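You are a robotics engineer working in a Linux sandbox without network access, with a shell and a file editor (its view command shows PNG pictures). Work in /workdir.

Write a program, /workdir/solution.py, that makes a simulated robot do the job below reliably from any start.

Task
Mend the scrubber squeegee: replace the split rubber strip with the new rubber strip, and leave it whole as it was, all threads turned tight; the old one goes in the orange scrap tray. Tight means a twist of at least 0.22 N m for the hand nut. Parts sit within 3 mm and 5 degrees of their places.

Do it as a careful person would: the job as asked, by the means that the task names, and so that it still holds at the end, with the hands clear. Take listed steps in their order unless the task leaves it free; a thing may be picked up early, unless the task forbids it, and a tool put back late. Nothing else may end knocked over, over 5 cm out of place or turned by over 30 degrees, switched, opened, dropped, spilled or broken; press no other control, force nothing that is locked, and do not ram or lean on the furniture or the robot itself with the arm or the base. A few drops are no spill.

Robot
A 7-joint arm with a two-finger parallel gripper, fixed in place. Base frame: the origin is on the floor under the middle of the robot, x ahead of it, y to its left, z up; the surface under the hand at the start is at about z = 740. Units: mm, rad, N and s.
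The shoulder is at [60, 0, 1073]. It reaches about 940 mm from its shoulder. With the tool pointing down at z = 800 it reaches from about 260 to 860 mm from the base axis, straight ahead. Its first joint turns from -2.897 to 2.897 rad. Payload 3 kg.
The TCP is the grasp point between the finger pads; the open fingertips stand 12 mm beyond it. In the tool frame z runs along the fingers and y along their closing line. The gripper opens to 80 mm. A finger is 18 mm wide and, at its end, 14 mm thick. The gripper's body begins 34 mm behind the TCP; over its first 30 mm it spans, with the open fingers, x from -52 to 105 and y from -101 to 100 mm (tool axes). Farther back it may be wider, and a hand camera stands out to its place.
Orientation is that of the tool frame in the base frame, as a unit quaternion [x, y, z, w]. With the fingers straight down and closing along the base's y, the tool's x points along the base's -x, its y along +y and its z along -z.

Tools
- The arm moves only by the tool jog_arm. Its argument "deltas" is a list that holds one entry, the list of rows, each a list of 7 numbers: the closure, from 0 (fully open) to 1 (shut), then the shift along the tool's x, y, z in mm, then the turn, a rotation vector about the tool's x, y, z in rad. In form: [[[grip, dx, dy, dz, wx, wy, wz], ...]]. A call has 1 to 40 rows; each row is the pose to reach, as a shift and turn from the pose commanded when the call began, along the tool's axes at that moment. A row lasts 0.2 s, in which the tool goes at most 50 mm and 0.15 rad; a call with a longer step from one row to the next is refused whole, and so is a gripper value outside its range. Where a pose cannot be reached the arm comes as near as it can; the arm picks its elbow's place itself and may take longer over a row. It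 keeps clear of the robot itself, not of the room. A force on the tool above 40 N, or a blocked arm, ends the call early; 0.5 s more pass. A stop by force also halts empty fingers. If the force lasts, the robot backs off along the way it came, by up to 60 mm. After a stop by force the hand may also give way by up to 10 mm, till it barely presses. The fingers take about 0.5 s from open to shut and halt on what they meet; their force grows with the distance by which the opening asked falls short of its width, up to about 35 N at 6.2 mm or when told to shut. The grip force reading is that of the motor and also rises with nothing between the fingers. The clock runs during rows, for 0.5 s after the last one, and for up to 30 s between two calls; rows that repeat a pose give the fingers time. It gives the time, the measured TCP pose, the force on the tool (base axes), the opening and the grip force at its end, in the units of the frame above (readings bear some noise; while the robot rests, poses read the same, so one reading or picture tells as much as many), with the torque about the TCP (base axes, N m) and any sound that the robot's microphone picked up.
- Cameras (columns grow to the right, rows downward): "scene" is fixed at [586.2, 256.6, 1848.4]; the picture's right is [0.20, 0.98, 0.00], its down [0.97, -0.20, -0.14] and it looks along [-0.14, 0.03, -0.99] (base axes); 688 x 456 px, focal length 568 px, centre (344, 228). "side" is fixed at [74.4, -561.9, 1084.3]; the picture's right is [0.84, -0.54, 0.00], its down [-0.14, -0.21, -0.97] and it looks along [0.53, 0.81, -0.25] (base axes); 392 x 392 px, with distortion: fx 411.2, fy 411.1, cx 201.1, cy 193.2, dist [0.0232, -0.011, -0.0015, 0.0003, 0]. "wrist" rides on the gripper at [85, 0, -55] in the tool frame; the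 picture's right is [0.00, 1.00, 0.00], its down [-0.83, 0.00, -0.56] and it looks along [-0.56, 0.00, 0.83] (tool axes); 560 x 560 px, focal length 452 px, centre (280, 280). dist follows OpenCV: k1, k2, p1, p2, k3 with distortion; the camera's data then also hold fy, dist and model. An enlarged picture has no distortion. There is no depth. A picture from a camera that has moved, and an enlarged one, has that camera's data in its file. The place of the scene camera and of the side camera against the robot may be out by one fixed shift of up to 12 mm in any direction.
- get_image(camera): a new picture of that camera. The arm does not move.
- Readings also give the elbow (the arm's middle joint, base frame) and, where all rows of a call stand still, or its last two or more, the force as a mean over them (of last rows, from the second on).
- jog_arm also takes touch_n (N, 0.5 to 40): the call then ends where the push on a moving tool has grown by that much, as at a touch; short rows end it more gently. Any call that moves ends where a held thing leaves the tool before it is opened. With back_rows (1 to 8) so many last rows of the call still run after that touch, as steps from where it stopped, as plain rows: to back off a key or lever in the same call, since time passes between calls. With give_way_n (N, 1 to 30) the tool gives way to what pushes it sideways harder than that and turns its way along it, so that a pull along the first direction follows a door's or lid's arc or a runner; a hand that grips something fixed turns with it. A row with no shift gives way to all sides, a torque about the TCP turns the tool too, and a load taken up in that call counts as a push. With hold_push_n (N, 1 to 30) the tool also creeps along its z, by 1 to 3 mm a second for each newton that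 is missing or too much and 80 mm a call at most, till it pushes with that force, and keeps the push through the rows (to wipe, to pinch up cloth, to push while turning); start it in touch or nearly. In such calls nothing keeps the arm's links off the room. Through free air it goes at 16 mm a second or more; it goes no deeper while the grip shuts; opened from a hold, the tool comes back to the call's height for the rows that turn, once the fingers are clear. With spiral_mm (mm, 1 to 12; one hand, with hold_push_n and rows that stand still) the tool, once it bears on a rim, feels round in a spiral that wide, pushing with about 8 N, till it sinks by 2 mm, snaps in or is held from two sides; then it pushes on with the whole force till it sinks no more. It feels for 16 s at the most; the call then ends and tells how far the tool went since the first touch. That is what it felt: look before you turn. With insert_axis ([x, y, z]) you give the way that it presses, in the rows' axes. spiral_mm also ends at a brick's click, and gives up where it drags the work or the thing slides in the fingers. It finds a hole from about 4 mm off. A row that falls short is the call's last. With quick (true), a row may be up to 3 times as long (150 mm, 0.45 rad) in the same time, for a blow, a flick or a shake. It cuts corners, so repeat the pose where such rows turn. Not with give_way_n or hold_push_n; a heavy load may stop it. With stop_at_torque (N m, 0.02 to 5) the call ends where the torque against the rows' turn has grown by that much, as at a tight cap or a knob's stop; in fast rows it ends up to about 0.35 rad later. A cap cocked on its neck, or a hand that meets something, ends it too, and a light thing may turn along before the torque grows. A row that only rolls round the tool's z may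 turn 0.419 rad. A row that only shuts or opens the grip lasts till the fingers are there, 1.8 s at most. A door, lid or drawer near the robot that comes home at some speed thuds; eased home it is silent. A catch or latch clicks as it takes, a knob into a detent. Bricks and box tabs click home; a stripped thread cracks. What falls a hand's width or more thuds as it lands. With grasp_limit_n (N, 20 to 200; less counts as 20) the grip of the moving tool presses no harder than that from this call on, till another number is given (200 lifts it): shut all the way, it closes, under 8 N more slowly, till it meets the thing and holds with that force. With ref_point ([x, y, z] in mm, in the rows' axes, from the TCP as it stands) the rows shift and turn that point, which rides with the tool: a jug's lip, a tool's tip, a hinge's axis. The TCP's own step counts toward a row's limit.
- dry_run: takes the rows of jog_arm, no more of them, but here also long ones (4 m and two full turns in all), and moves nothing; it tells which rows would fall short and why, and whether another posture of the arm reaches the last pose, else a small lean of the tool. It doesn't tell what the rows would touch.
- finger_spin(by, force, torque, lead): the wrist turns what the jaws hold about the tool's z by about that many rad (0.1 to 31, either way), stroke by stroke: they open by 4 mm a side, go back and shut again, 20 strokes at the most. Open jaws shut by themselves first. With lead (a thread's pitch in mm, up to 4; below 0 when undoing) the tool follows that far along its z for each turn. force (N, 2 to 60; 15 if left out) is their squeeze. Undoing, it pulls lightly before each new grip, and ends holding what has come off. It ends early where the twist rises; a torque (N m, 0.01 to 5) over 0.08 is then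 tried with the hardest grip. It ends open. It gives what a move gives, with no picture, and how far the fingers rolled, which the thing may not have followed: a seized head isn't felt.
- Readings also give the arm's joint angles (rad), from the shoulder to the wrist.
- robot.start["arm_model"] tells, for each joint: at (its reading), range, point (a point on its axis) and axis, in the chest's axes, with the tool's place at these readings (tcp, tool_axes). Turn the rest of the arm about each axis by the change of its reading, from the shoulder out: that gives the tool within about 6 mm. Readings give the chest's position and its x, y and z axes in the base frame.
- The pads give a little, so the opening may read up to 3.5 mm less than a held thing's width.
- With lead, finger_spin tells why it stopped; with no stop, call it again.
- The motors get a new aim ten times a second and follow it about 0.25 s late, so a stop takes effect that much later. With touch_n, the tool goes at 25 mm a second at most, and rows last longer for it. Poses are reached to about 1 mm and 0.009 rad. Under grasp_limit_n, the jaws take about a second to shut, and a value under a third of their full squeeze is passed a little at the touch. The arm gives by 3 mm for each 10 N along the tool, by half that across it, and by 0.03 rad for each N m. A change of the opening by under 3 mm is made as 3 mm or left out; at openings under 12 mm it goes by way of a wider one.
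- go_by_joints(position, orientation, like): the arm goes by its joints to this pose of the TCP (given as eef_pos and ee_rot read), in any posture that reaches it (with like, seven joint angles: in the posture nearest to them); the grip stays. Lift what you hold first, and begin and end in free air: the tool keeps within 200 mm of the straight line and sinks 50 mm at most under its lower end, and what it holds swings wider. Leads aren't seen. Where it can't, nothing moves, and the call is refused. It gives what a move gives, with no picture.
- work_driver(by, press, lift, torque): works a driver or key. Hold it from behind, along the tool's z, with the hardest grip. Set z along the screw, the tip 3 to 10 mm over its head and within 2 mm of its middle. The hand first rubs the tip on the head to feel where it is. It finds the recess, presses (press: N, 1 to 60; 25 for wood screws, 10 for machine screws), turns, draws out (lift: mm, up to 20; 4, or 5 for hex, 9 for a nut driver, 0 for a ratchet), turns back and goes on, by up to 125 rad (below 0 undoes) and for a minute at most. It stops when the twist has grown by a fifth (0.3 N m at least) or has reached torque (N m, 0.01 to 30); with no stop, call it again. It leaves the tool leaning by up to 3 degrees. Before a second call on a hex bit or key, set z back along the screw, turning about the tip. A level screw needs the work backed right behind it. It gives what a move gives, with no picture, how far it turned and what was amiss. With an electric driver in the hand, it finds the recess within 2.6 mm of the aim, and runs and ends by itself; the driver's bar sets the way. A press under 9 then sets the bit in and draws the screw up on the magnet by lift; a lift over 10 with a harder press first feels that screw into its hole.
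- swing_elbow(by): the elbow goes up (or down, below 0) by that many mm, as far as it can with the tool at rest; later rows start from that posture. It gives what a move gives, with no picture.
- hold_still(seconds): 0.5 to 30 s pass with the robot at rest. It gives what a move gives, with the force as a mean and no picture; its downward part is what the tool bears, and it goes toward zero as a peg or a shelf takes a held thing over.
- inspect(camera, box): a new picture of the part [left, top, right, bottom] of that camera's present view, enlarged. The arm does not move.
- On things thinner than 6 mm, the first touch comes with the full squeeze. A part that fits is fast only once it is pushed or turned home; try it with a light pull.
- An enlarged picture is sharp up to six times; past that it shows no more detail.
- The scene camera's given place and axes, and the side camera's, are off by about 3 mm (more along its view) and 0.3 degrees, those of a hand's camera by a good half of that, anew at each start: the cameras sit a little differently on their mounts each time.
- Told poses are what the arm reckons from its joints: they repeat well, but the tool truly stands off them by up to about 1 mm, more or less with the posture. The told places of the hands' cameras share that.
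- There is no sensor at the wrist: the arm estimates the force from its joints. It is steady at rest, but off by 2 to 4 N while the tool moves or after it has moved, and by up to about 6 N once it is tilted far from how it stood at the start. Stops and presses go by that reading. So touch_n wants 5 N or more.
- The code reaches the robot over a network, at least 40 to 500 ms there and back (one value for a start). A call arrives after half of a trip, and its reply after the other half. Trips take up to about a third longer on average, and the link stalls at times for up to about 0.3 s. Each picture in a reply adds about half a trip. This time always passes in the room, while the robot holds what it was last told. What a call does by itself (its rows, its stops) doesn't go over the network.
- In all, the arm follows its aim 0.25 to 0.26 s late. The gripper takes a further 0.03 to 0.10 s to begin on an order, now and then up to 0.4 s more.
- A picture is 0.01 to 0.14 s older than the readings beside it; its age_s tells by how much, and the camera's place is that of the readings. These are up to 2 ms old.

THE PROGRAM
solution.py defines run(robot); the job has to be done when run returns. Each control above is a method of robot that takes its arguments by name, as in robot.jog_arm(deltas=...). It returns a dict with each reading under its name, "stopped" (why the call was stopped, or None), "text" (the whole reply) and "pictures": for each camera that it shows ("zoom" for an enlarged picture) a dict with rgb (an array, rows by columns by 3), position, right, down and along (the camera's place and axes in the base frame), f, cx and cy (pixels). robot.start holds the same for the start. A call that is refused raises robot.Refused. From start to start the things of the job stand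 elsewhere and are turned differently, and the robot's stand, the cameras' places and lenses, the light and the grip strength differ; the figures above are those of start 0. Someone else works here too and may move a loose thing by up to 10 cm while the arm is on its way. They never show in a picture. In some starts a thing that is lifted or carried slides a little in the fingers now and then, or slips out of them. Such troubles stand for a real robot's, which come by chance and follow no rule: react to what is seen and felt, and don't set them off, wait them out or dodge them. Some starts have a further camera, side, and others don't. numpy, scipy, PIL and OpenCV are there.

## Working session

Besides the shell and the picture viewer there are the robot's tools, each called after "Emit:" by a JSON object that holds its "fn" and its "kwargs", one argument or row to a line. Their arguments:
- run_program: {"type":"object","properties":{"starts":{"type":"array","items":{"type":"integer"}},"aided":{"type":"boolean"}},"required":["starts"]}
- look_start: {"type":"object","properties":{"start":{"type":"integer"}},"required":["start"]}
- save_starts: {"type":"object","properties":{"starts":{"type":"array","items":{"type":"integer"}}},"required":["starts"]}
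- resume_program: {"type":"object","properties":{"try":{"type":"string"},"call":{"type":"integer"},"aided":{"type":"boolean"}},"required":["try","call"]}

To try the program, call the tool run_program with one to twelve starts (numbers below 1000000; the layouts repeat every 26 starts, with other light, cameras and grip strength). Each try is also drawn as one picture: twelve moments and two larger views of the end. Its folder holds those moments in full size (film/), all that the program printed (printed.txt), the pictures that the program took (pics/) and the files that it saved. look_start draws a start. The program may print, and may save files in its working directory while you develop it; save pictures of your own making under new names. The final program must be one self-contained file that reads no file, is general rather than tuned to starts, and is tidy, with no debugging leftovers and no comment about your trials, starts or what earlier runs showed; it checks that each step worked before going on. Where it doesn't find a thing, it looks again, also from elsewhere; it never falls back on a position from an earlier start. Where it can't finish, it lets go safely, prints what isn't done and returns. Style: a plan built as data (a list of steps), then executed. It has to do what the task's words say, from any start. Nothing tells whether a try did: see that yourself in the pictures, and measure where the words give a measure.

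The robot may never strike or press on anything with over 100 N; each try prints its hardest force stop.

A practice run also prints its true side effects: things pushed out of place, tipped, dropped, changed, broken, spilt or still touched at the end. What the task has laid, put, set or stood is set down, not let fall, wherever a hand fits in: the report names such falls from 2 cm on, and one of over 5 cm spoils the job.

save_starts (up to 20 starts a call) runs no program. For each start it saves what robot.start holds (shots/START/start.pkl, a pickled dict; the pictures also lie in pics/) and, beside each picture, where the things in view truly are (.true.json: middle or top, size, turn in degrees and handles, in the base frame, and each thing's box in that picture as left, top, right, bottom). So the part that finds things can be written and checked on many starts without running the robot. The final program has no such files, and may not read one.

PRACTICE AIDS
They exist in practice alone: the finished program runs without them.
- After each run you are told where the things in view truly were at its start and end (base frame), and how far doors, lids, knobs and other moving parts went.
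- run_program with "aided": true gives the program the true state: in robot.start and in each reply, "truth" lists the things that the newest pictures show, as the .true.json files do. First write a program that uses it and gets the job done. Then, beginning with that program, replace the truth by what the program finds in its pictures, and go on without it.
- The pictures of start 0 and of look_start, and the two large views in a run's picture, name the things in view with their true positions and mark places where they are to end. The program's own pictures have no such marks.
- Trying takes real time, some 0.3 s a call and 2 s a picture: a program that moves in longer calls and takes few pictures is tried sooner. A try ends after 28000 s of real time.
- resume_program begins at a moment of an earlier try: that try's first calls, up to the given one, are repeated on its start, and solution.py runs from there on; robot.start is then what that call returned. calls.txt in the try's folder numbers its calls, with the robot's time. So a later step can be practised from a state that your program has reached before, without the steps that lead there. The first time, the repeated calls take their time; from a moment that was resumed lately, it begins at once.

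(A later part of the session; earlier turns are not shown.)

```bash
cd /workdir; cat src/f_job.py
```

```text
# ---------------------------------------------------------------- the job

CRUISE_Z, NUT_GRIP_DEPTH = 840.0, 4.0
GRIP_HEIGHT = {OLD: -1.0, NEW: -1.0, BAR: 2.7}
TIGHT_TWIST = 0.3
GAUGING_LOOKS = ((1.5, 15, 90), (1.5, 55, 90), (1.5, 0, 25), (0, 45, 42), (-1.5, 45, 42), (-1.5, 0, 25))
TIPPING_PITCHES = np.radians([52, -25])


def handy(lead, lean):
    """Whether a flat part can be laid on the studs with a grip this far ahead of its middle and leaning so much."""
    return LEAD - 12 < lead < LEAD + 35 and lean < 0.11


def opening_for(flat):
    return breadth(flat) + 9.0


def flat_grips(flat, at, turn, doubt=0.0):
    """Tool poses in reach for gripping a flat part, which may lie lower by some doubt, each with a cost."""
    for lead, pitch, roll in product([LEAD, 30, 55, 70, 90, *range(-140, 141, 20)], range(-20, 21, 5), range(-10, 11, 5)):
        place = at + turn @ [lead, middle(flat), GRIP_HEIGHT[flat]]
        place[2] = max(place[2] - doubt, TABLE_Z + FINGERTIP + 1.1 + 0.15 * abs(pitch) + 0.8 * abs(roll))
        tool = upright(bearing(turn[:, 0])) @ rotation(np.radians([roll, pitch, 0]))
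        if in_reach(place, tool[:, 2]):
            cost = abs(lead - LEAD) + 6 * max(abs(lead) - 90, 0) + 6 * abs(pitch) + 12 * abs(roll)
            yield place, tool, cost + (0 if handy(lead, np.radians(abs(pitch) + 2 * abs(roll))) else 100)


def on_stud(top):
    """The tool's place for turning a nut on its stud, with the fingertips clear of the bar."""
    return level(top, max(top[2] - NUT_GRIP_DEPTH, LOWEST_ON_STUD))


def nut_grips(top, heading, slant=0.0):
    """Tool poses in reach for gripping a nut, each with a cost: best at the given heading, the more so if it slants that way."""
    for turn, pitch in product(np.radians(np.arange(-180, 180, 15)), np.radians(np.arange(-20, 31, 10))):
        place, tool = top - NUT_GRIP_DEPTH * Z, upright(heading + turn) @ rotation([0, pitch, 0])
        if in_reach(place, tool[:, 2]):
            yield place, tool, 30 * abs(turn) + 200 * slant * np.sin(turn) ** 2 + 3000 * abs(pitch)


def lies_in(tray, pose):
    return (np.abs((corners(pose, extent(OLD)) - tray.at) @ frame(tray.yaw))[:, :2] <= [180, 55]).all()


class Job:
    """What is known about the things, and the actions that the plan is made of."""

    def __init__(self, robot):
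        self.robot, self.arm = robot, Arm(robot)
        self.mount, self.scene_shift = np.zeros(6), np.zeros(3)
        self.mounted, self.loose, self.dropped, self.hold = [OLD, BAR, *NUTS], {}, set(), None
        self.squeegee = self.table = None
        self.homes, self.tried = {}, []

    def note(self, thing, pose=None, dropped=False, mounted=False):
        """Record a thing as loose at a pose (dropped: it may lie anyhow), as mounted, or as neither."""
        self.mounted = [part for part in self.mounted if part is not thing] + [thing] * mounted
        self.dropped = self.dropped - {thing} | set([thing] * dropped)
        self.loose.pop(thing, None)
        if pose:
            self.loose[thing] = pose

    # ------------------------------------------------------------ looking

    def look(self):
        return View(self.robot.get_image(camera="wrist")["pictures"]["wrist"], self.mount, on_hand=True)

    def scene(self):
        view = View(self.robot.get_image(camera="scene")["pictures"]["scene"])
        view.at = view.at + self.scene_shift
        return view

    def lookouts(self):
        """Directions for the arm, those first in which it hides least of the table from the scene camera."""
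        view = View(self.robot.start["pictures"]["scene"])
        work = view.on_plane(view.centre, TABLE_Z)
        ahead = bearing(work - SHOULDER)
        zone = np.array([work + 400 * side * axes(ahead)[1] - back * axes(ahead)[0] for side in np.linspace(-1, 1, 9) for back in (0, 200)])

        def hiding(azimuth):
            hand = level(SHOULDER + HOME_RADIUS * axes(azimuth)[0], HOME_Z)
            shadows = view.on_plane(view.project(hand + np.outer([0, 120, 300], Z)), TABLE_Z)
            return shortfall(gap(shadows[:, None], zone).min(), 260) + 2000 * abs(azimuth - ahead)

        return sorted(set(np.clip(ahead + np.array([-1.3, -0.9, -0.45, 0.0, 0.45, 0.9, 1.3]), -1.9, 1.9)), key=hiding)

    def rise(self):
        """Take the hand up and back, clear of everything on the table."""
        arm = self.arm
        if arm.at[2] < HOME_Z - 100:
            with suppress(Trouble):
                arm.go(level(arm.aim_at, max(arm.aim_at[2], CRUISE_Z + 50)))
            with suppress(self.robot.Refused):
                arm.sweep(bearing(arm.at - SHOULDER), roll_middle(arm.at))

    def scenes(self):
        """Scene views with the arm out of the way in one direction after another."""
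        self.rise()
        for lookout in self.lookouts()[:4]:
            with suppress(self.robot.Refused):
                self.arm.sweep(lookout, lookout + ROLL_MIDDLE)
            yield self.scene()

    def survey(self):
        """Find everything afresh; what stays unseen is looked for by the hand camera where it was last."""
        views, found = [], set() if OLD in [*self.mounted, *self.loose] else {TRAY}
        for view in self.scenes():
            if self.table is None and not self.find_first(view):
                continue
            views.append(view)
            found |= {thing for thing in self.loose if thing not in found and self.find_again(thing, view)}
            if found >= set(self.loose):
                break
        if not views:
            raise Unseen("the squeegee, the new strip and the tray are not all to be seen")
        hidden = views[0].shadow(corners(pose, extent(thing), 5) for thing, pose in self.loose.items())
        pose, score = locate(views[0], squeegee_model(self.layers), self.squeegee, 130, 0.7, hidden)
        log("  survey squeegee", pose.at, np.degrees(pose.yaw), score)  # DEV
        if score > 0.6:
            self.squeegee = pose
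        self.table = Table(views[0], self.squeegee, self.loose[TRAY], self.low_things())

    def find_first(self, view):
        self.squeegee, score = locate(view, squeegee_model(self.layers), Pose(view.on_plane(view.centre, TABLE_Z), 0.0), 400, np.pi)
        for thing, top in ((NEW, REST_Z + NEW.thick), (TRAY, TRAY_RIM_Z)):
            near = Pose(level(self.squeegee.at, top), self.squeegee.yaw - np.pi / 2)
            self.loose[thing], fit = locate(view, model_of(thing, top), near, 650, np.pi / 2)
            score = min(score, fit - 0.1)
        return score > 0.6

    def find_again(self, thing, view):
        """Look for a loose thing near its last place, then all over the table."""
        others = [self.place_of(nut) for nut in NUTS if thing in NUTS and nut is not thing]
        for reach, swing, least in ((12, 0.05, 0.8), (130, 0.7, 0.55), (450, np.pi / 2, 0.7)):
            pose = self.loose[thing]
            pose, score = locate(view, model_of(thing, pose.at[2]), pose, reach, 0 if thing in NUTS else swing, self.lookalike(thing, view), others)
            log("  survey" if score > least else "  unseen", thing.name, pose.at, np.degrees(pose.yaw), score)  # DEV
            if score > least:
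                self.loose[thing] = pose
                return True
        return False

    def lookalike(self, thing, view):
        """Where a view shows the squeegee, which is as dark as the bar; a bar that fell may well lie on it."""
        outlines = [corners(Pose(level(self.squeegee.at, z), self.squeegee.yaw), (HALF_LENGTH, v, 45.0), 2)
                    for z, v in ((TABLE_Z, -32.0), (BEAM_Z, -15.0))]
        return view.shadow([np.vstack(outlines)] if thing is BAR and thing not in self.dropped else [])

    @property
    def layers(self):
        return [part for part in self.mounted if part not in NUTS]

    @property
    def studs(self):
        return [spot(self.squeegee, u, 0, STUD_Z) for u in (-STUD_U, STUD_U)]

    @property
    def posts(self):
        """Points of the squeegee which the hand has to keep off when it is low: the studs, and the bar on them."""
        bar = [spot(self.squeegee, u, v) for u, v in product(np.linspace(-150, 150, 7), (-16, 16))]
        return bar if BAR in self.mounted else self.studs

    def place_of(self, nut):
        return self.loose[nut].at if nut in self.loose else spot(self.squeegee, nut.u, 0, NUT_SEAT_Z)

    def on_rest(self, thing):
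        return thing is NEW and thing not in self.dropped and self.loose[NEW].at[2] > REST_Z

    def seat(self, flat):
        return Pose(level(self.squeegee.at, flat.seat + flat.thick), self.squeegee.yaw)

    def is_seated(self, flat, at, turn):
        """Whether a flat part lies in line with the studs and so low that they must go through its holes."""
        seat = self.seat(flat)
        return all((np.abs((at + u * turn[:, 0] - seat.at) @ frame(seat.yaw)) < [STUD_U + 30, 5, 3]).all() for u in (0, STUD_U))

    def find_near(self, thing, guess, view, hidden=None, shape=None):
        """A thing's pose in a view of the hand camera, by its colour and its shape from above."""
        pose, score = locate(view, model_of(shape or thing, guess.at[2]), guess, 60, 0 if thing in NUTS else 0.3, hidden)
        log("  near", thing.name, pose.at, np.degrees(pose.yaw), score)  # DEV
        if score < (0.35 if thing in self.dropped and thing not in NUTS else 0.55):
            raise Missing(f"the {thing.name} is not where it was")
        return pose

    def look_from(self, point, heading, back, above):
        self.travel(*within_reach(point, point - back * axes(heading)[0] + above * Z, upright(heading)))
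        return self.look()

    def find_nut(self, nut, heading):
        """The middle of a nut's top from two looks, which leave the hand over it."""
        top, back = self.place_of(nut), 50
        if nut in self.loose:
            self.dropped.add(nut)
            heading, back = heading_of(self.clearest(nut, nut_grips(top, heading), NUT_OPENING + 2)[1]), 20
        high = self.look_from(top, heading, back, 85)
        first = see_nut(high, self.find_near(nut, Pose(top, 0.0), high).at)
        low = self.look_from(first, heading, 0, 25)
        top = cross_rays([(high, first), (low, see_nut(low, first, 9.0))])
        log("  nut", first, top)  # DEV
        if shows_boss(low, top):
            self.note(nut, Pose(top, heading), dropped=True)
            raise Flipped(f"the {nut.name} is upside down")
        if nut in self.loose and gap(top, spot(self.squeegee, nut.u)) < 6 and NUT_SEAT_Z - 2 < top[2] < NUT_FREE_Z + 2:
            self.note(nut, mounted=True)
        elif nut in self.loose:
            raised = bool(top[2] > TABLE_Z + nut.thick + 2.5)
            top[2] = top[2] if raised else TABLE_Z + nut.thick
            self.note(nut, Pose(top, heading), dropped=raised)
        return top

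    def find_fallen(self, nut, heading):
        """The middle of a nut that may lie anyhow, the way from there to its hole's mouth, and whether it is on its side."""
        near = level(self.place_of(nut), BEAM_Z)
        views = [self.look_from(level(near, CRUISE_Z), heading, back, 30) for back in (40, -35)]
        centres, mouths, spreads = zip(*(see_knob(view, near) for view in views))
        centre, mouth = (cross_rays(zip(views, points)) for points in (centres, mouths))
        (narrow, wide), ways = np.linalg.eigh(spreads[0])
        log("  dropped nut", centre, mouth - centre, np.sqrt(narrow / wide), np.degrees(bearing(ways[:, 0])))  # DEV
        if not TABLE_Z < centre[2] < NUT_FREE_Z:
            raise Unseen(f"the look at the {nut.name} makes no sense")
        on_side = narrow < 0.8 ** 2 * wide
        return centre, 8 * np.r_[ways[:, 0], 0] if on_side else mouth - centre, on_side

    def find_flat(self, flat):
        """Place and axes of a loose flat part, which may lie raised, aslant or upside down, from two looks."""
        pose, fell, lowest = self.loose[flat], flat in self.dropped, TABLE_Z + flat.thick
        high = self.look_from(spot(pose, 110), pose.yaw, 0, 150)
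        try:
            self.loose[flat] = pose = self.find_near(flat, pose, high, self.lookalike(flat, high))
        except Missing:
            edge = flat._replace(front=middle(flat) - 4, back=middle(flat) + 4)
            top = Pose(level(pose.at, TABLE_Z + breadth(flat)), pose.yaw)
            self.note(flat, self.find_near(flat, top, high, self.lookalike(flat, high), edge), dropped=True)
            raise Unseen(f"the {flat.name} stands on edge") from None
        at, turn = pose.at, frame(pose.yaw)
        if fell:
            at, turn = see_edges(high, flat, at, turn, 7.0)
            pose = self.find_near(flat, Pose(level(at, max(at[2], lowest)), pose.yaw), high)
            at, turn = (at + ((pose.at - at) @ turn[:, 0]) * turn[:, 0], turn) if at[2] > lowest else (pose.at, frame(pose.yaw))
            log("  rough", at, np.degrees([bearing(turn[:, 0]), turn[2, 0]]), np.ravel(see_edges.last))  # DEV
        place, tool, _ = self.clearest(flat, flat_grips(flat, at, turn))
        self.travel(level(place, max(place[2] + 50, CRUISE_Z if fell else 0)), tool)
        low = self.look()
        at, turn = see_edges(low, flat, at, turn)
        for see in (see_hole, see_flipped) if fell else (see_hole,):
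            with suppress(Unseen):
                at, turn = see(low, flat, at, turn)
                break
        else:
            hole_in_sight = (place - at) @ turn[:, 0] > LEAD - 15
            if hole_in_sight and not fell or fell and self.tried:
                raise Unseen(f"the hole of the {flat.name} is not where it should be")
        log("  flat", at, np.degrees([bearing(turn[:, 0]), turn[2, 0]]), np.ravel(see_edges.last))  # DEV
        if not TABLE_Z - 4 < at[2] - flat.thick < STUD_Z + 8 or abs(turn[2, 0]) > 0.35:
            raise Unseen(f"the look at the {flat.name} makes no sense")
        raised = bool((fell or pose.at[2] > lowest) and at[2] + HALF_LENGTH * abs(turn[2, 0]) > lowest + 4)
        if not raised:
            at, turn = level(at, lowest), frame(bearing(turn[:, 0]))
        if self.is_seated(flat, at, turn):
            self.note(flat, mounted=True)
        else:
            self.note(flat, Pose(at, bearing(turn[:, 0])), dropped=fell and raised)
        if raised and not fell:
            self.homes[flat] = self.loose[flat]
        return at, turn

    def find_stud(self, u, view):
        return see_stud(view, spot(self.squeegee, u, 0, STUD_Z), BEAM_Z + sum(part.thick for part in self.layers))

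    def find_studs(self, back, across):
        """Measure the squeegee's pose by its studs, with the hand about this far behind and beside each."""
        for behind in (back, back + 15, back - 15):
            views = []
            for u in (-STUD_U, STUD_U):
                self.travel(spot(self.squeegee, u - behind, across, CRUISE_Z - 10), self.tool_for(self.squeegee)[1])
                views.append(self.look())
            with suppress(Unseen):
                tops = [self.find_stud(u, view) for u, view in zip((-STUD_U, STUD_U), views)]
< truncated lines 283-592 >
...ble; a nut leaves room for the bar and before the squeegee."""
        thing, hand, taken = self.hold.thing, Pose(self.arm.at, heading_of(self.arm.axes)), ()
        if thing in NUTS:
            hand = Pose(hand.at, self.squeegee.yaw - np.pi / 2)
        if thing in NUTS and OLD in self.mounted:
            bar = self.table.free_spot(BAR, LEAD, Pose(spot(self.squeegee, LEAD), self.squeegee.yaw), self.studs)
            self.homes[BAR] = Pose(spot(bar, -LEAD, 0, TABLE_Z + BAR.thick), bar.yaw)
            taken = [*discs_at(load_discs(BAR, LEAD), bar.at, bar.yaw), *(spot(self.squeegee, u, -70) for u in range(-150, 151, 50))]
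        free = self.table.free_spot(thing, self.lead, hand, self.posts, taken)
        log("  park", free.at, np.degrees(free.yaw), (free.at - self.squeegee.at) @ frame(self.squeegee.yaw), Table.last)  # DEV
        across = 0.0 if thing in NUTS else -middle(thing)
        self.set_down(Pose(spot(free, -self.lead, across, TABLE_Z + thing.thick), free.yaw))

    def put_back(self):
        """Set the held thing down at its own place, if that is still free and in reach, or else on a free spot."""
        thing = self.hold.thing
        if thing in self.homes:
            home = self.homes[thing]
            at, turn = self.tool_for(home)
            others = [pose.at for other, pose in self.loose.items() if other in NUTS]
            middles = discs_at(body_discs(thing), home.at, home.yaw)
            free = all(gap(middles, other).min() > 38 for other in others)
            free &= all((gap(discs_at(HAND, at, heading_of(turn)), post) > HAND[:, 2]).all() for post in self.posts)
            if free and in_reach(at, turn[:, 2]) and in_reach(spot(home, LEAD)):
                return self.set_down(home)
        return self.park()

    def carry_to_tray(self):
        """Carry the held strip over the tray; if the tray does not show beside it, draw back for the scene camera."""
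        tray = self.loose[TRAY]
        self.travel(*self.tool_for(Pose(spot(tray, 115 - self.lead, -middle(OLD), TRAY_RIM_Z + 35), tray.yaw)))
        view = self.look()
        near = Pose(view.tool_at + view.tool_axes @ self.hold.offset + (self.lead + 10) * view.tool_axes[:, 0], tray.yaw)
        seen, score = locate(view, model_of(TRAY, TRAY_RIM_Z), tray, 60, 0.02, view.shadow([corners(near, (80, OLD.front, OLD.back), 2)]))
        log("  tray", seen.at - tray.at, np.degrees(seen.yaw - tray.yaw), score)  # DEV
        if score > 0.6 and gap(seen.at, tray.at) < 12:
            self.loose[TRAY] = seen
        else:
            self.travel(*self.tool_for(Pose(level(self.squeegee.at, CRUISE_Z), self.squeegee.yaw)))
            self.find_again(TRAY, self.scene())

    def free_hand(self):
        """After trouble: set down what is still held, or note where it fell; open the fingers and rise."""
        arm = self.arm
        with suppress(Trouble):
            if self.hold and arm.loaded:
                arm.go(level(arm.aim_at, max(arm.aim_at[2], CRUISE_Z)), pace=10.0)
                self.put_back()
        with suppress(Trouble):
            if self.hold and arm.loaded:
                arm.feel(TABLE_Z + 5 - arm.aim_at[2], touch=6)
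        if self.hold:
            thing, offset, turn = self.hold
            at = level(arm.at + arm.axes @ offset, TABLE_Z + thing.thick)
            self.note(thing, Pose(at, bearing((arm.axes @ turn)[:, 0])), dropped=True)
            self.hold = None
        if arm.closure == 1:
            self.let_go()

    def line_up(self, goal, holes):
        """Bring the held thing's holes, which lie this far along it, to their places in a goal pose."""
        arm = self.arm
        at, turn = self.tool_for(goal)
        self.travel(at + 20 * Z, turn)
        for allowed in (0.0, 0.6, 0.7, 0.9, 1.1, 1.1, 1.2, 1.3):
            at, turn = self.see_held()
            if not handy(LEAD, self.lean):
                raise Trouble(f"the {self.hold.thing.name} sits askew in the fingers")
            misses = np.array([at + u * turn[:, 0] - spot(goal, u) for u in holes])
            miss, off_level = gap(misses, 0).max(), np.abs(misses[:, 2]).max()
            log("  miss", miss, misses, np.degrees(wrap(bearing(turn[:, 0]) - goal.yaw)))  # DEV
            if miss > 2.5 or off_level > 2:
                arm.go(*self.tool_for(goal))
            elif miss > allowed:
                yaw = wrap(goal.yaw - bearing(turn[:, 0])) if len(holes) > 1 else 0.0
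                swivel = frame(FINE_TURN * round(yaw / FINE_TURN))
                shift = (goal.at - arm.at - swivel @ (at - arm.at)) * FLAT @ arm.axes
                arm.go(arm.aim_at + arm.aim_axes @ (FINE_SHIFT * np.round(shift / FINE_SHIFT)), swivel @ arm.aim_axes)
            else:
                return at
        raise Trouble(f"the {self.hold.thing.name} does not line up with the studs")

    def spin(self, way, half_turns):
        """Turn a nut by half turns, way +1 to tighten and -1 to undo; it stays in the grip."""
        for count in range(half_turns):
            if count:
                self.arm.swing(-way * np.pi)
            self.arm.screw(way * np.pi)

    def centre_on(self, top):
        self.arm.go(on_stud(top), upright(heading_of(self.arm.aim_axes)))

    def spin_and_see(self, way, half_turns):
        """Spin a nut, then centre the open fingers on it for more; tell its top."""
        self.spin(way, half_turns)
        top = self.nut_top(-way * np.pi)
        self.centre_on(top)
        return top

    def undo(self, top):
        """Unscrew the nut in the grip till it is off its thread; tell its top."""
        for _ in range(3):
            half_turns = int(2 * (NUT_FREE_Z - top[2]) / THREAD_PITCH) - 1
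            if half_turns > 1:
                top = self.spin_and_see(-1, half_turns)
        if top[2] < NUT_FREE_Z - 1.5 * THREAD_PITCH:
            raise Trouble("the nut does not come undone")
        self.arm.swing(0.0)
        self.centre_on(level(top, NUT_FREE_Z - 2 * THREAD_PITCH))
        self.spin(-1, 4)
        return level(top, NUT_FREE_Z)

    def set_on_stud(self, nut):
        """Set the held nut on the tip of its stud and centre the open fingers on it; tell its top."""
        arm, stud = self.arm, spot(self.squeegee, nut.u, 0, STUD_Z)
        heading = roll_middle(stud) + np.pi / 2
        stud = self.find_stud(nut.u, self.look_from(stud, heading, 45, 38))
        hovering = self.line_up(Pose(stud + (nut.thick + 4) * Z, heading), (0.0,))
        arm.press(hovering[2] - NUT_FREE_Z + 1)
        top, _ = self.see_held()
        log("  nut short", top - level(stud, NUT_FREE_Z))  # DEV
        if top[2] > NUT_FREE_Z + 1.7:
            arm.feel_round()
            top, _ = self.see_held()
            log("  nut short spiral", top - level(stud, NUT_FREE_Z))  # DEV
        if top[2] > NUT_FREE_Z + 2.5 or gap(top, stud) > 5:
            raise Trouble("the nut does not go onto its stud")
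        self.note(nut, mounted=True)
        self.hold = None
        arm.open(NUT_OPENING)
        self.centre_on(level(stud, NUT_FREE_Z))
        return level(stud, NUT_FREE_Z)

    def tighten(self):
        """Turn a nut on in small steps till it twists back hard. The first steps, with open fingers, tell the idle reading."""
        arm, twists, turned, step = self.arm, [], 0.0, 0.1
        for _ in range(12):
            arm.swing(step)
            twists.append(arm.twist)
        arm.swing(-step * len(twists))
        log("  idle", twists)  # DEV
        arm.shut(28, 36)
        settled = arm.width
        for _ in range(130):
            arm.screw(step)
            turned, settled = turned + step, min(settled, arm.width)
            twists.append(arm.twist)
            twist = np.mean(twists[-4:]) - np.median(twists[:-4])
            log(f"{arm.twist:.2f}/{arm.width - settled:.1f}", end=" ")  # DEV
            if twist >= TIGHT_TWIST or twist >= 0.2 and arm.width > settled + 0.8:
                log("\n  tight", np.median(twists[:-4]), twist)  # DEV
                return
            if turned > np.pi + (1.0 if twist > 0.08 else 0.0):
                arm.swing(-np.pi)
                arm.shut(28, 36)
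                turned, settled = turned - np.pi, arm.width
        raise Trouble("the nut does not come tight")

    # ------------------------------------------------------------ actions of the plan

    def gauge_cameras(self):
        """Correct both cameras' told places by looks at the nuts from several sides."""
        sightings, tops, coarse = [], [], np.array([self.place_of(nut) for nut in NUTS])
        for k, nut in enumerate(NUTS):
            top = coarse[k]
            for n, (turn, back, above) in enumerate(GAUGING_LOOKS):
                view = self.look_from(top, roll_middle(top) + turn * (1 - 2 * k), back, above)
                top = see_nut(view, top if n else self.find_near(nut, Pose(top, 0.0), view).at)
                sightings.append((view.picture, view.project(top), k))
            tops.append(top)
        self.mount, tops = fit_mount(sightings, tops)
        log("  mount", self.mount * [1, 1, 1, 1000, 1000, 1000], tops, gap(*tops), tops - coarse)  # DEV
        self.survey()
        log("  still", np.array([self.place_of(nut) for nut in NUTS]) - coarse)  # DEV
        if abs(gap(*tops) - 2 * STUD_U) > 1.5 or gap(np.array([self.place_of(nut) for nut in NUTS]), coarse).max() > 8:
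            raise Trouble("the squeegee has moved")
        self.scene_shift = (tops - coarse).mean(0) * FLAT

    def take_off_nut(self, nut):
        if nut in self.dropped:
            self.retrieve(nut)
        if nut in self.mounted:
            top = self.undo(self.grip_nut(nut, roll_middle(self.place_of(nut)) - np.pi / 2))
            self.take(nut, top, frame(heading_of(self.arm.axes)))
            self.park()

    def take_off_bar(self):
        if BAR in self.dropped:
            self.find_free(BAR)
        if BAR in self.mounted:
            self.pick_flat(BAR)
            self.park()
        elif BAR in self.dropped:
            self.pick_flat(BAR)
            self.put_back()

    def scrap_old_strip(self):
        inside = OLD in self.loose and lies_in(self.loose[TRAY], self.loose[OLD])
        if not inside or OLD in self.dropped:
            if inside:
                self.note(OLD, self.loose[OLD]._replace(at=level(self.loose[OLD].at, TRAY_FLOOR_Z + OLD.thick)))
            self.pick_flat(OLD)
            self.carry_to_tray()
            tray = self.loose[TRAY]
            self.set_down(Pose(spot(tray, 0, -middle(OLD), TRAY_FLOOR_Z + OLD.thick), tray.yaw), room=4.0)
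        view = self.look_from(spot(self.loose[OLD], 110), self.loose[OLD].yaw, 0, 150)
        self.loose[OLD] = strip = self.find_near(OLD, self.loose[OLD], view)
        self.loose[TRAY] = self.find_near(TRAY, self.loose[TRAY], view, view.shadow([corners(strip, extent(OLD), 2)]))
        if not lies_in(self.loose[TRAY], strip):
            self.dropped.add(OLD)
            raise Trouble("the split strip does not lie in the tray")
        self.note(OLD)

    def lay_on(self, flat):
        if flat in self.dropped:
            self.find_free(flat)
        if flat in self.mounted:
            return
        self.pick_handy(flat)
        self.find_studs(30, flat.front - flat.back - 7)
        seated = self.seat(flat)
        hovering = self.line_up(Pose(level(seated.at, STUD_Z + flat.thick + 5), seated.yaw), (-STUD_U, STUD_U))
        short = self.arm.press(10)
        view = self.look()
        expected = view.tool_axes @ self.hold.axes
        _, tilted = see_edges(view, flat, view.tool_at + view.tool_axes @ self.hold.offset, expected)
        log("  threading", short, np.degrees(tilted[2, 0] - expected[2, 0]))  # DEV
        if short > 2 or abs(tilted[2, 0] - expected[2, 0]) > 0.015:
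            raise Trouble(f"the {flat.name} does not go over the studs")
        short = self.arm.press(hovering[2] - 10 + short - seated.at[2] + 5) - 5
        log("  laid short", short)  # DEV
        self.note(flat, seated, dropped=True)
        self.let_go()
        self.arm.go(level(self.arm.aim_at, CRUISE_Z))
        at, turn = see_edges(self.look(), flat, seated.at, frame(seated.yaw))
        log("  laid", at - seated.at, np.degrees([wrap(bearing(turn[:, 0]) - seated.yaw), turn[2, 0]]))  # DEV
        if not self.is_seated(flat, at, turn):
            raise Trouble(f"the {flat.name} is not in its seat")
        self.note(flat, mounted=True)

    def screw_on_nut(self, nut):
        if nut in self.dropped:
            self.retrieve(nut)
        top = self.grip_nut(nut, self.loose[nut].yaw if nut in self.loose else roll_middle(self.place_of(nut)) + np.pi / 2)
        if nut in self.loose:
            self.take(nut, top, frame(heading_of(self.arm.axes)))
            top = self.set_on_stud(nut)
        for _ in range(3):
            half_turns = int(2 * (top[2] - NUT_SEAT_Z) / THREAD_PITCH - 1.5)
            if half_turns > 0:
                top = self.spin_and_see(+1, half_turns)
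        if top[2] > NUT_SEAT_Z + 1.5 * THREAD_PITCH:
            raise Trouble("the nut does not take the thread")
        self.tighten()
        self.let_go()
        if self.find_nut(nut, heading_of(self.arm.axes))[2] > NUT_SEAT_Z + 1.5 * THREAD_PITCH:
            raise Trouble("the nut is not down on the bar")

    def stand_clear(self):
        """The survey before this action has taken the hand away; all that is left is to check."""
        if set(self.mounted) != {NEW, BAR, *NUTS}:
            raise Trouble("the squeegee is not whole")


PLAN = [
    Step("gauge the cameras", Job.gauge_cameras, ()),
    Step("take off the first hand nut", Job.take_off_nut, (NUTS[0],)),
    Step("take off the second hand nut", Job.take_off_nut, (NUTS[1],)),
    Step("take off the clamp bar", Job.take_off_bar, ()),
    Step("put the split strip in the scrap tray", Job.scrap_old_strip, ()),
    Step("lay the new strip on the studs", Job.lay_on, (NEW,)),
    Step("lay the clamp bar on the studs", Job.lay_on, (BAR,)),
    Step("screw the first hand nut on tight", Job.screw_on_nut, (NUTS[0],)),
    Step("screw the second hand nut on tight", Job.screw_on_nut, (NUTS[1],)),
    Step("stand clear", Job.stand_clear, ()),
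]
ATTEMPTS = 10


def carry_out(job, step):
    for _ in range(ATTEMPTS):
        try:
            job.free_hand()
            job.survey()
            step.action(job, *step.args)
            return True
        except (Trouble, job.robot.Refused) as trouble:
            print(f"{step.name}: {trouble}")
            log_trouble()  # DEV
    return False


def run(robot):
    job = Job(robot)
    for number, step in enumerate(PLAN):
        log("STEP", step.name)  # DEV
        if not carry_out(job, step):
            with suppress(Trouble, robot.Refused):
                job.free_hand()
                job.rise()
            print("Not done:", "; ".join(left.name for left in PLAN[number:]))
            return
    print("The squeegee is mended.")
```

```bash
cd /workdir; sed -n 280,595p src/f_job.py
```

```text
                views.append(self.look())
            with suppress(Unseen):
                tops = [self.find_stud(u, view) for u, view in zip((-STUD_U, STUD_U), views)]
                log("  studs", tops, gap(*tops))  # DEV
                if abs(gap(*tops) - 2 * STUD_U) < 1.3:
                    self.squeegee = Pose(level(np.mean(tops, axis=0), TABLE_Z), bearing(tops[1] - tops[0]))
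                    return
        raise Unseen("the studs are not where they should be")

    def see_held(self):
        """Measure how the held thing sits in the fingers, where it may have slid; tell its place and axes."""
        view, (thing, offset, turn) = self.look(), self.hold
        at, turn = view.tool_at + view.tool_axes @ offset, view.tool_axes @ turn
        if thing in NUTS:
            at = see_nut(view, at + (2 - offset[2]) * view.tool_axes[:, 2], 11.0, view.tool_axes.T[1:])
        else:
            at, turn = see_hole(view, thing, *see_edges(view, thing, at, turn, 6.0))
        self.hold = self.hold._replace(offset=(at - view.tool_at) @ view.tool_axes, axes=view.tool_axes.T @ turn)
        log("  held", thing.name, self.hold.offset, np.degrees(rotation_vector(self.hold.axes @ upright(0))))  # DEV
        return at, turn

    def nut_top(self, swing):
        """The middle of the top of the nut between the fingers, seen before and after a swing round it."""
        sightings = []
        for angle in (0.0, swing):
            if angle:
                self.arm.swing(angle)
            view = self.look()
            sightings.append((view, see_nut(view, view.tool_at + NUT_GRIP_DEPTH * Z, 7.0, view.tool_axes.T[1:])))
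        log("  nut top", cross_rays(sightings), self.arm.at)  # DEV
        return cross_rays(sightings)

    # ------------------------------------------------------------ moving and handling

    def tool_for(self, pose):
        """The tool's pose that brings the held thing, level, to a pose."""
        if self.hold is None:
            return pose.at, upright(pose.yaw)
        turn = frame(pose.yaw) @ self.hold.axes.T
        return pose.at - turn @ self.hold.offset, turn

    @property
    def lead(self):
        """How far ahead of the held thing's middle the fingers are."""
        return -self.hold.offset @ self.hold.axes[:, 0]

    @property
    def lean(self):
        """How far the tool leans when the held thing is level."""
        return np.linalg.norm(self.hold.axes[:2, 2])

    def travel(self, at, turn):
        """Go to a pose of the tool: straight if it is near, else up, across the table and down."""
        arm = self.arm
        if arm.at[2] > HOME_Z - 20:
            arm.sweep(bearing(at - SHOULDER), heading_of(turn))
        start, end = Pose(arm.aim_at, heading_of(arm.aim_axes)), Pose(at, heading_of(turn))
        if gap(start.at, at) > 60 or abs(wrap(end.yaw - start.yaw)) > 0.3:
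            heights = np.maximum([start.at[2], at[2]], CRUISE_Z)
            if start.at[2] < heights[0] - 12:
                arm.go(level(start.at, heights[0]))
            if gap(start.at, at) > 220 or self.hold and abs(wrap(end.yaw - start.yaw)) > 2:
                via = self.table.half_way(load_discs(self.hold.thing, self.lead) if self.hold else HAND, start, end)
                arm.go(level(via.at, heights.mean()), frame(via.yaw - end.yaw) @ turn)
            if at[2] < heights[1] - 12:
                arm.go(level(at, heights[1]), turn)
        arm.go(at, turn)

    def low_things(self, but=None):
        """Poses and extents of the loose parts and of the rest that the new strip lay on."""
        boxes = [(pose, extent(thing)) for thing, pose in self.loose.items() if thing not in (but, TRAY)]
        rest = self.homes.get(NEW)
        if rest and rest.at[2] > REST_Z:
            boxes += [(Pose(spot(rest, u), rest.yaw), box) for u, box in REST_PARTS]
        return boxes

    def obstacles(self, thing):
        return self.table.obstacles(self.low_things(but=thing), self.squeegee, self.loose[TRAY])

    def clearest(self, thing, grips, opening=0.0, shift=0.0):
        """The best of some grips and its cost. With an opening, the room for fingers and hand counts, after some shift."""
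        grips = list(grips)
        if not grips:
            raise Trouble(f"the {thing.name} is out of reach")
        places, tools, costs = (np.array(part) for part in zip(*grips))
        places, headings = places + shift, np.array([heading_of(tool) for tool in tools])
        if opening:
            room = self.table.room(self.obstacles(thing), finger_discs(opening, 9), places, headings)
            costs = costs + 4 * np.minimum(shortfall(room, 4), 150)
            if not self.on_rest(thing):
                posts = self.posts if places[:, 2].min() < BEAM_Z else ()
                costs = costs + np.minimum(0.3 * self.table.hand_cost(places, headings, posts), 4000)
            for grip in self.tried:
                costs = costs + 1000 * (gap(places, grip.at) + 30 * np.abs(np.sin(headings - grip.yaw)) < 18)
        return places[costs.argmin()], tools[costs.argmin()], costs.min()

    def drag(self, flat, shift):
        """Press the shut fingertips on a loose flat part and take it along by a shift, if the hand has room for it."""
        arm, pose = self.arm, self.loose[flat]
        along, across, turns = np.mgrid[-130:131:10, -8:9:8, 0:4].reshape(3, -1)
        places, headings = spot(pose, along[:, None], middle(flat) + across[:, None], BEAM_Z), pose.yaw + turns * np.pi / 2
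        costs = (np.abs(along) + 5 * np.abs(across) + 2 * shortfall(self.table.room(self.obstacles(flat), finger_discs(0, 8), places, headings), 0)
                 + sum(self.table.hand_cost(places + share * shift, headings, self.posts) for share in np.linspace(0, 1, 4)))
        place, heading = places[costs.argmin()], headings[costs.argmin()]
        log("  press", shift @ frame(pose.yaw), along[costs.argmin()], across[costs.argmin()], turns[costs.argmin()], costs.min())  # DEV
        if costs.min() > 4000:
            return
        self.travel(level(place, CRUISE_Z + 5), upright(heading))
        arm.open(0)
        arm.feel(TABLE_Z + FINGERTIP + 1 - arm.aim_at[2], touch=6)
        touched, (u, v, _) = arm.at[2] - FINGERTIP, (place - self.squeegee.at) @ frame(self.squeegee.yaw)
        on_squeegee = abs(u) < HALF_LENGTH and -20 < v < 60 and touched < flat.seat + flat.thick + 3
        log("  touched", touched, u, v)  # DEV
        if touched > TABLE_Z + 2.5 and not on_squeegee:
            arm.drag(shift)
            self.note(flat, Pose(level(pose.at + shift, TABLE_Z + flat.thick), pose.yaw), dropped=True)
            if abs(arm.at[2] - FINGERTIP - TABLE_Z - breadth(flat)) < 2.5:
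                self.lay_over(flat)
        arm.go(level(arm.aim_at, CRUISE_Z))
        arm.open(80)
        self.tried = []

    def way_out(self, flat):
        """The shift that gives the fingers room beside a loose flat part; none if they have it, or it would take things along."""
        pose, field = self.loose[flat], self.obstacles(flat)
        by_squeegee = pose.at[2] < TRAY_RIM_Z and self.table.room(self.table.berth, body_discs(flat), pose.at, pose.yaw) < 0
        if lies_in(self.loose[TRAY], pose) or pose.at[2] > TABLE_Z + flat.thick and not by_squeegee and len(self.tried) < 3:
            return np.zeros(3)
        grips, shifts = list(flat_grips(flat, pose.at, frame(pose.yaw))), DRAGS @ np.array(axes(pose.yaw))
        costs = [self.clearest(flat, grips, opening_for(flat), shift)[2] + self.table.drag_cost(field, flat, pose, shift) for shift in shifts]
        costs[0] += 1000 if len(self.tried) > 1 else -250
        log("  drag costs", np.round(costs))  # DEV
        return shifts[np.argmin(costs)]

    def way_down(self, flat):
        """The shift across a flat part that brings it down where it leans: away from the squeegee and the table's edge."""
        pose, field, table = self.loose[flat], self.obstacles(flat), self.table

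        def cost_of(shift):
            rooms = [table.room(distances, body_discs(flat), pose.at + shift, pose.yaw) for distances in (table.berth, table.top)]
            return 0.1 * table.drag_cost(field, flat, pose, shift) + shortfall(np.array(rooms), 40).sum()

        return min((side * axes(pose.yaw)[1] for side in (-45, 45)), key=cost_of)

    def lay_over(self, flat):
        """Lay over a flat part that stands on edge under the hand: grip it by its top, lean it past its balance and let go."""
        arm, pose, shift, top = self.arm, self.loose[flat], self.way_down(flat), TABLE_Z + breadth(flat)
        at, turn = level(arm.aim_at, top + FINGERTIP - 7), upright(pose.yaw)
        arm.go(at + 25 * Z)
        self.lower_onto(top, at, turn, flat.thick + 24)
        arm.shut(flat.thick - 4, flat.thick + 3)
        arm.go(at + 5 * Z + shift / 4, rotation(0.52 * np.cross(Z, shift) / np.linalg.norm(shift)) @ turn, touch_n=12)
        self.note(flat, Pose(level(pose.at + shift / 3, TABLE_Z + flat.thick), pose.yaw), dropped=True)
        self.let_go()
        arm.go(level(arm.aim_at, CRUISE_Z), turn)

    def find_free(self, flat):
        """Place and axes of a loose flat part, once it lies on its face with room for the fingers beside it."""
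        for count in range(5):
            try:
                at, turn = self.find_flat(flat)
            except Unseen as unseen:
                log("  awry", unseen)  # DEV
                if isinstance(unseen, Missing) or flat not in self.dropped:
                    raise
                if count % 2:
                    self.drag(flat, self.way_down(flat))
                continue
            if flat in self.mounted or self.on_rest(flat) or not (shift := self.way_out(flat)).any():
                return at, turn
            self.drag(flat, shift)
        return self.find_flat(flat)

    def lower_onto(self, top_z, at, turn, opening):
        """Bring the open fingers down round a thing whose top is at some height."""
        self.tried.append(Pose(at, heading_of(turn)))
        self.arm.open(opening)
        self.travel(at + 25 * Z, turn)
        if self.arm.feel(at[2] - self.arm.aim_at[2]) > max(4.0, top_z - at[2] + FINGERTIP - 5):
            raise Trouble("the fingers came down on something")

    def take(self, thing, at, turn):
        """Lift the thing in the grip, which has this place and these axes, clear of what it lay on."""
        arm, tool_at = self.arm, self.arm.at
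        if thing in NUTS and thing not in self.dropped:
            view = self.look()
            with suppress(Unseen):
                at, tool_at = see_nut(view, at), view.tool_at
        self.hold = Hold(thing, (at - tool_at) @ arm.axes, arm.axes.T @ turn)
        arm.loaded, tried, self.tried = True, self.tried, []
        if arm.feel(30, touch=10):
            arm.feel(tool_at[2] - arm.aim_at[2])
            self.hold, self.tried = None, tried
            raise Trouble(f"the {thing.name} does not come free")
        self.note(thing)
        with suppress(Unseen):
            self.see_held()

    def pick_flat(self, flat):
        width, opening = breadth(flat), opening_for(flat)
        if flat in self.mounted:
            self.find_studs(45, middle(flat))
            at, turn = self.seat(flat).at, frame(self.squeegee.yaw)
        else:
            at, turn = self.find_free(flat)
        grips = flat_grips(flat, at, turn, flat.thick - 7 * (len(self.tried) % 3) if flat in self.dropped else 0.0)
        place, tool, cost = self.clearest(flat, grips, opening if flat in self.loose else 0.0)
        log("  grip cost", cost)  # DEV
        self.lower_onto((at + ((place - at) @ turn[:, 0]) * turn[:, 0])[2], place, tool, opening)
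        try:
            self.arm.shut(width - 6, width + 3)
        except Trouble:
            if flat in self.loose and abs(self.arm.met - flat.thick) < 2.5:
                self.lay_over(flat)
            raise
        self.take(flat, at, turn)

    def pick_handy(self, flat):
        """Pick up a flat part with a grip that suits the studs; where it lies too awkwardly, lay it elsewhere first."""
        for put_down in (self.put_back, self.park):
            self.pick_flat(flat)
            if handy(self.lead, self.lean):
                return
            put_down()
            self.survey()
        raise Trouble(f"the {flat.name} cannot be gripped well where it lies")

    def square_up(self):
        """Regrip a nut that is held by single lobes, so that each finger has two."""
        if self.arm.width > 32.3:
            self.arm.swing(np.pi / 8)
            self.arm.shut(24, 38)

    def grip_nut(self, nut, heading):
        """Find a nut that stands upright and grip it; tell its top."""
        top = self.find_nut(nut, heading)
        at, turn = on_stud(top), upright(heading)
        if nut in self.loose:
            at, turn, _ = self.clearest(nut, nut_grips(top, self.loose[nut].yaw), NUT_OPENING + 2)
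        self.lower_onto(top[2], at, turn, NUT_OPENING + 2)
        self.arm.shut(28, 36)
        self.square_up()
        return top

    def tip_over(self, pose):
        """Tip a nut on the table a quarter turn ahead: grip it with the hand leaning one way, set it down leaning the other."""
        arm, at = self.arm, spot(pose, -3, 0, TABLE_Z + 16)
        before, after = (upright(pose.yaw) @ rotation([0, pitch, 0]) for pitch in TIPPING_PITCHES)
        self.lower_onto(pose.at[2], at, before, NUT_OPENING + 2)
        arm.shut(28, 36)
        arm.go(at + 22 * Z)
        arm.go(at + 22 * Z, after)
        arm.feel(-25, touch=6)
        log("  tipped", arm.at, arm.width)  # DEV
        self.let_go()

    def retrieve(self, nut):
        """Bring a nut that fell to stand upright, on a free spot unless it does so on the table or on its stud."""
        for _ in range(4):
            heading = roll_middle(self.place_of(nut)) - np.pi / 2
            centre, axis, on_side = self.find_fallen(nut, heading)
            top, slant, tips = centre + 7 * Z, gap(axis, 0), int(on_side)
            self.note(nut, Pose(top, heading), dropped=True)
            if slant < 2:
                try:
                    top = self.find_nut(nut, heading)
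                except Flipped:
                    top, tips = self.loose[nut].at, 2
            if nut not in self.dropped:
                return
            at, turn, _ = self.clearest(nut, nut_grips(top, bearing(axis), slant), NUT_OPENING + 2)
            self.lower_onto(top[2], at, turn, NUT_OPENING + 2)
            self.arm.shut(24, 38)
            if not on_side:
                self.square_up()
            self.take(nut, top, frame(heading_of(self.arm.axes)))
            if not tips:
                return self.park()
            free = self.table.tipping_spot(self.obstacles(nut), Pose(at, heading_of(turn)))
            log("  tipping spot", free.at, np.degrees(free.yaw), (free.at - self.squeegee.at) @ frame(self.squeegee.yaw), Table.last)  # DEV
            self.set_down(Pose(level(free.at, TABLE_Z + nut.thick), free.yaw))
            self.dropped.add(nut)
            for _ in range(tips):
                self.tip_over(self.loose[nut])
            self.survey()
        raise Trouble(f"the {nut.name} does not come to stand upright")

    def let_go(self, room=14.0):
        self.hold = None
        self.arm.open(self.arm.width + room)
        self.arm.go(self.arm.aim_at + 30 * Z, pace=10.0)

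    def set_down(self, pose, room=14.0):
        """Lower the held thing till it, or the fingertips beside it, rest at a pose, and let go."""
        thing, (at, turn) = self.hold.thing, self.tool_for(pose)
        lowest = pose.at[2] - thing.thick + FINGERTIP
        self.travel(level(at, max(at[2], lowest) + 40), turn)
        with suppress(Unseen):
            self.see_held()
        at, turn = self.tool_for(pose)
        self.arm.go(level(at, max(at[2], lowest) + 30), turn)
        short = self.arm.feel(-38, touch=6) - 8
        log("  set down short", short)  # DEV
        if short > 12 or short < -7 and pose.at[2] - thing.thick < REST_Z - 5:
            raise Trouble(f"the {thing.name} did not come to rest where it should")
        self.note(thing, pose)
        self.homes[thing] = pose
        if at[2] < lowest:
            self.arm.go(self.arm.aim_at + 2 * Z)
        self.let_go(room)

    def park(self):
        """Set the held thing down on a free spot of the table; a nut leaves room for the bar and before the squeegee."""
        thing, hand, taken = self.hold.thing, Pose(self.arm.at, heading_of(self.arm.axes)), ()
        if thing in NUTS:
            hand = Pose(hand.at, self.squeegee.yaw - np.pi / 2)
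```

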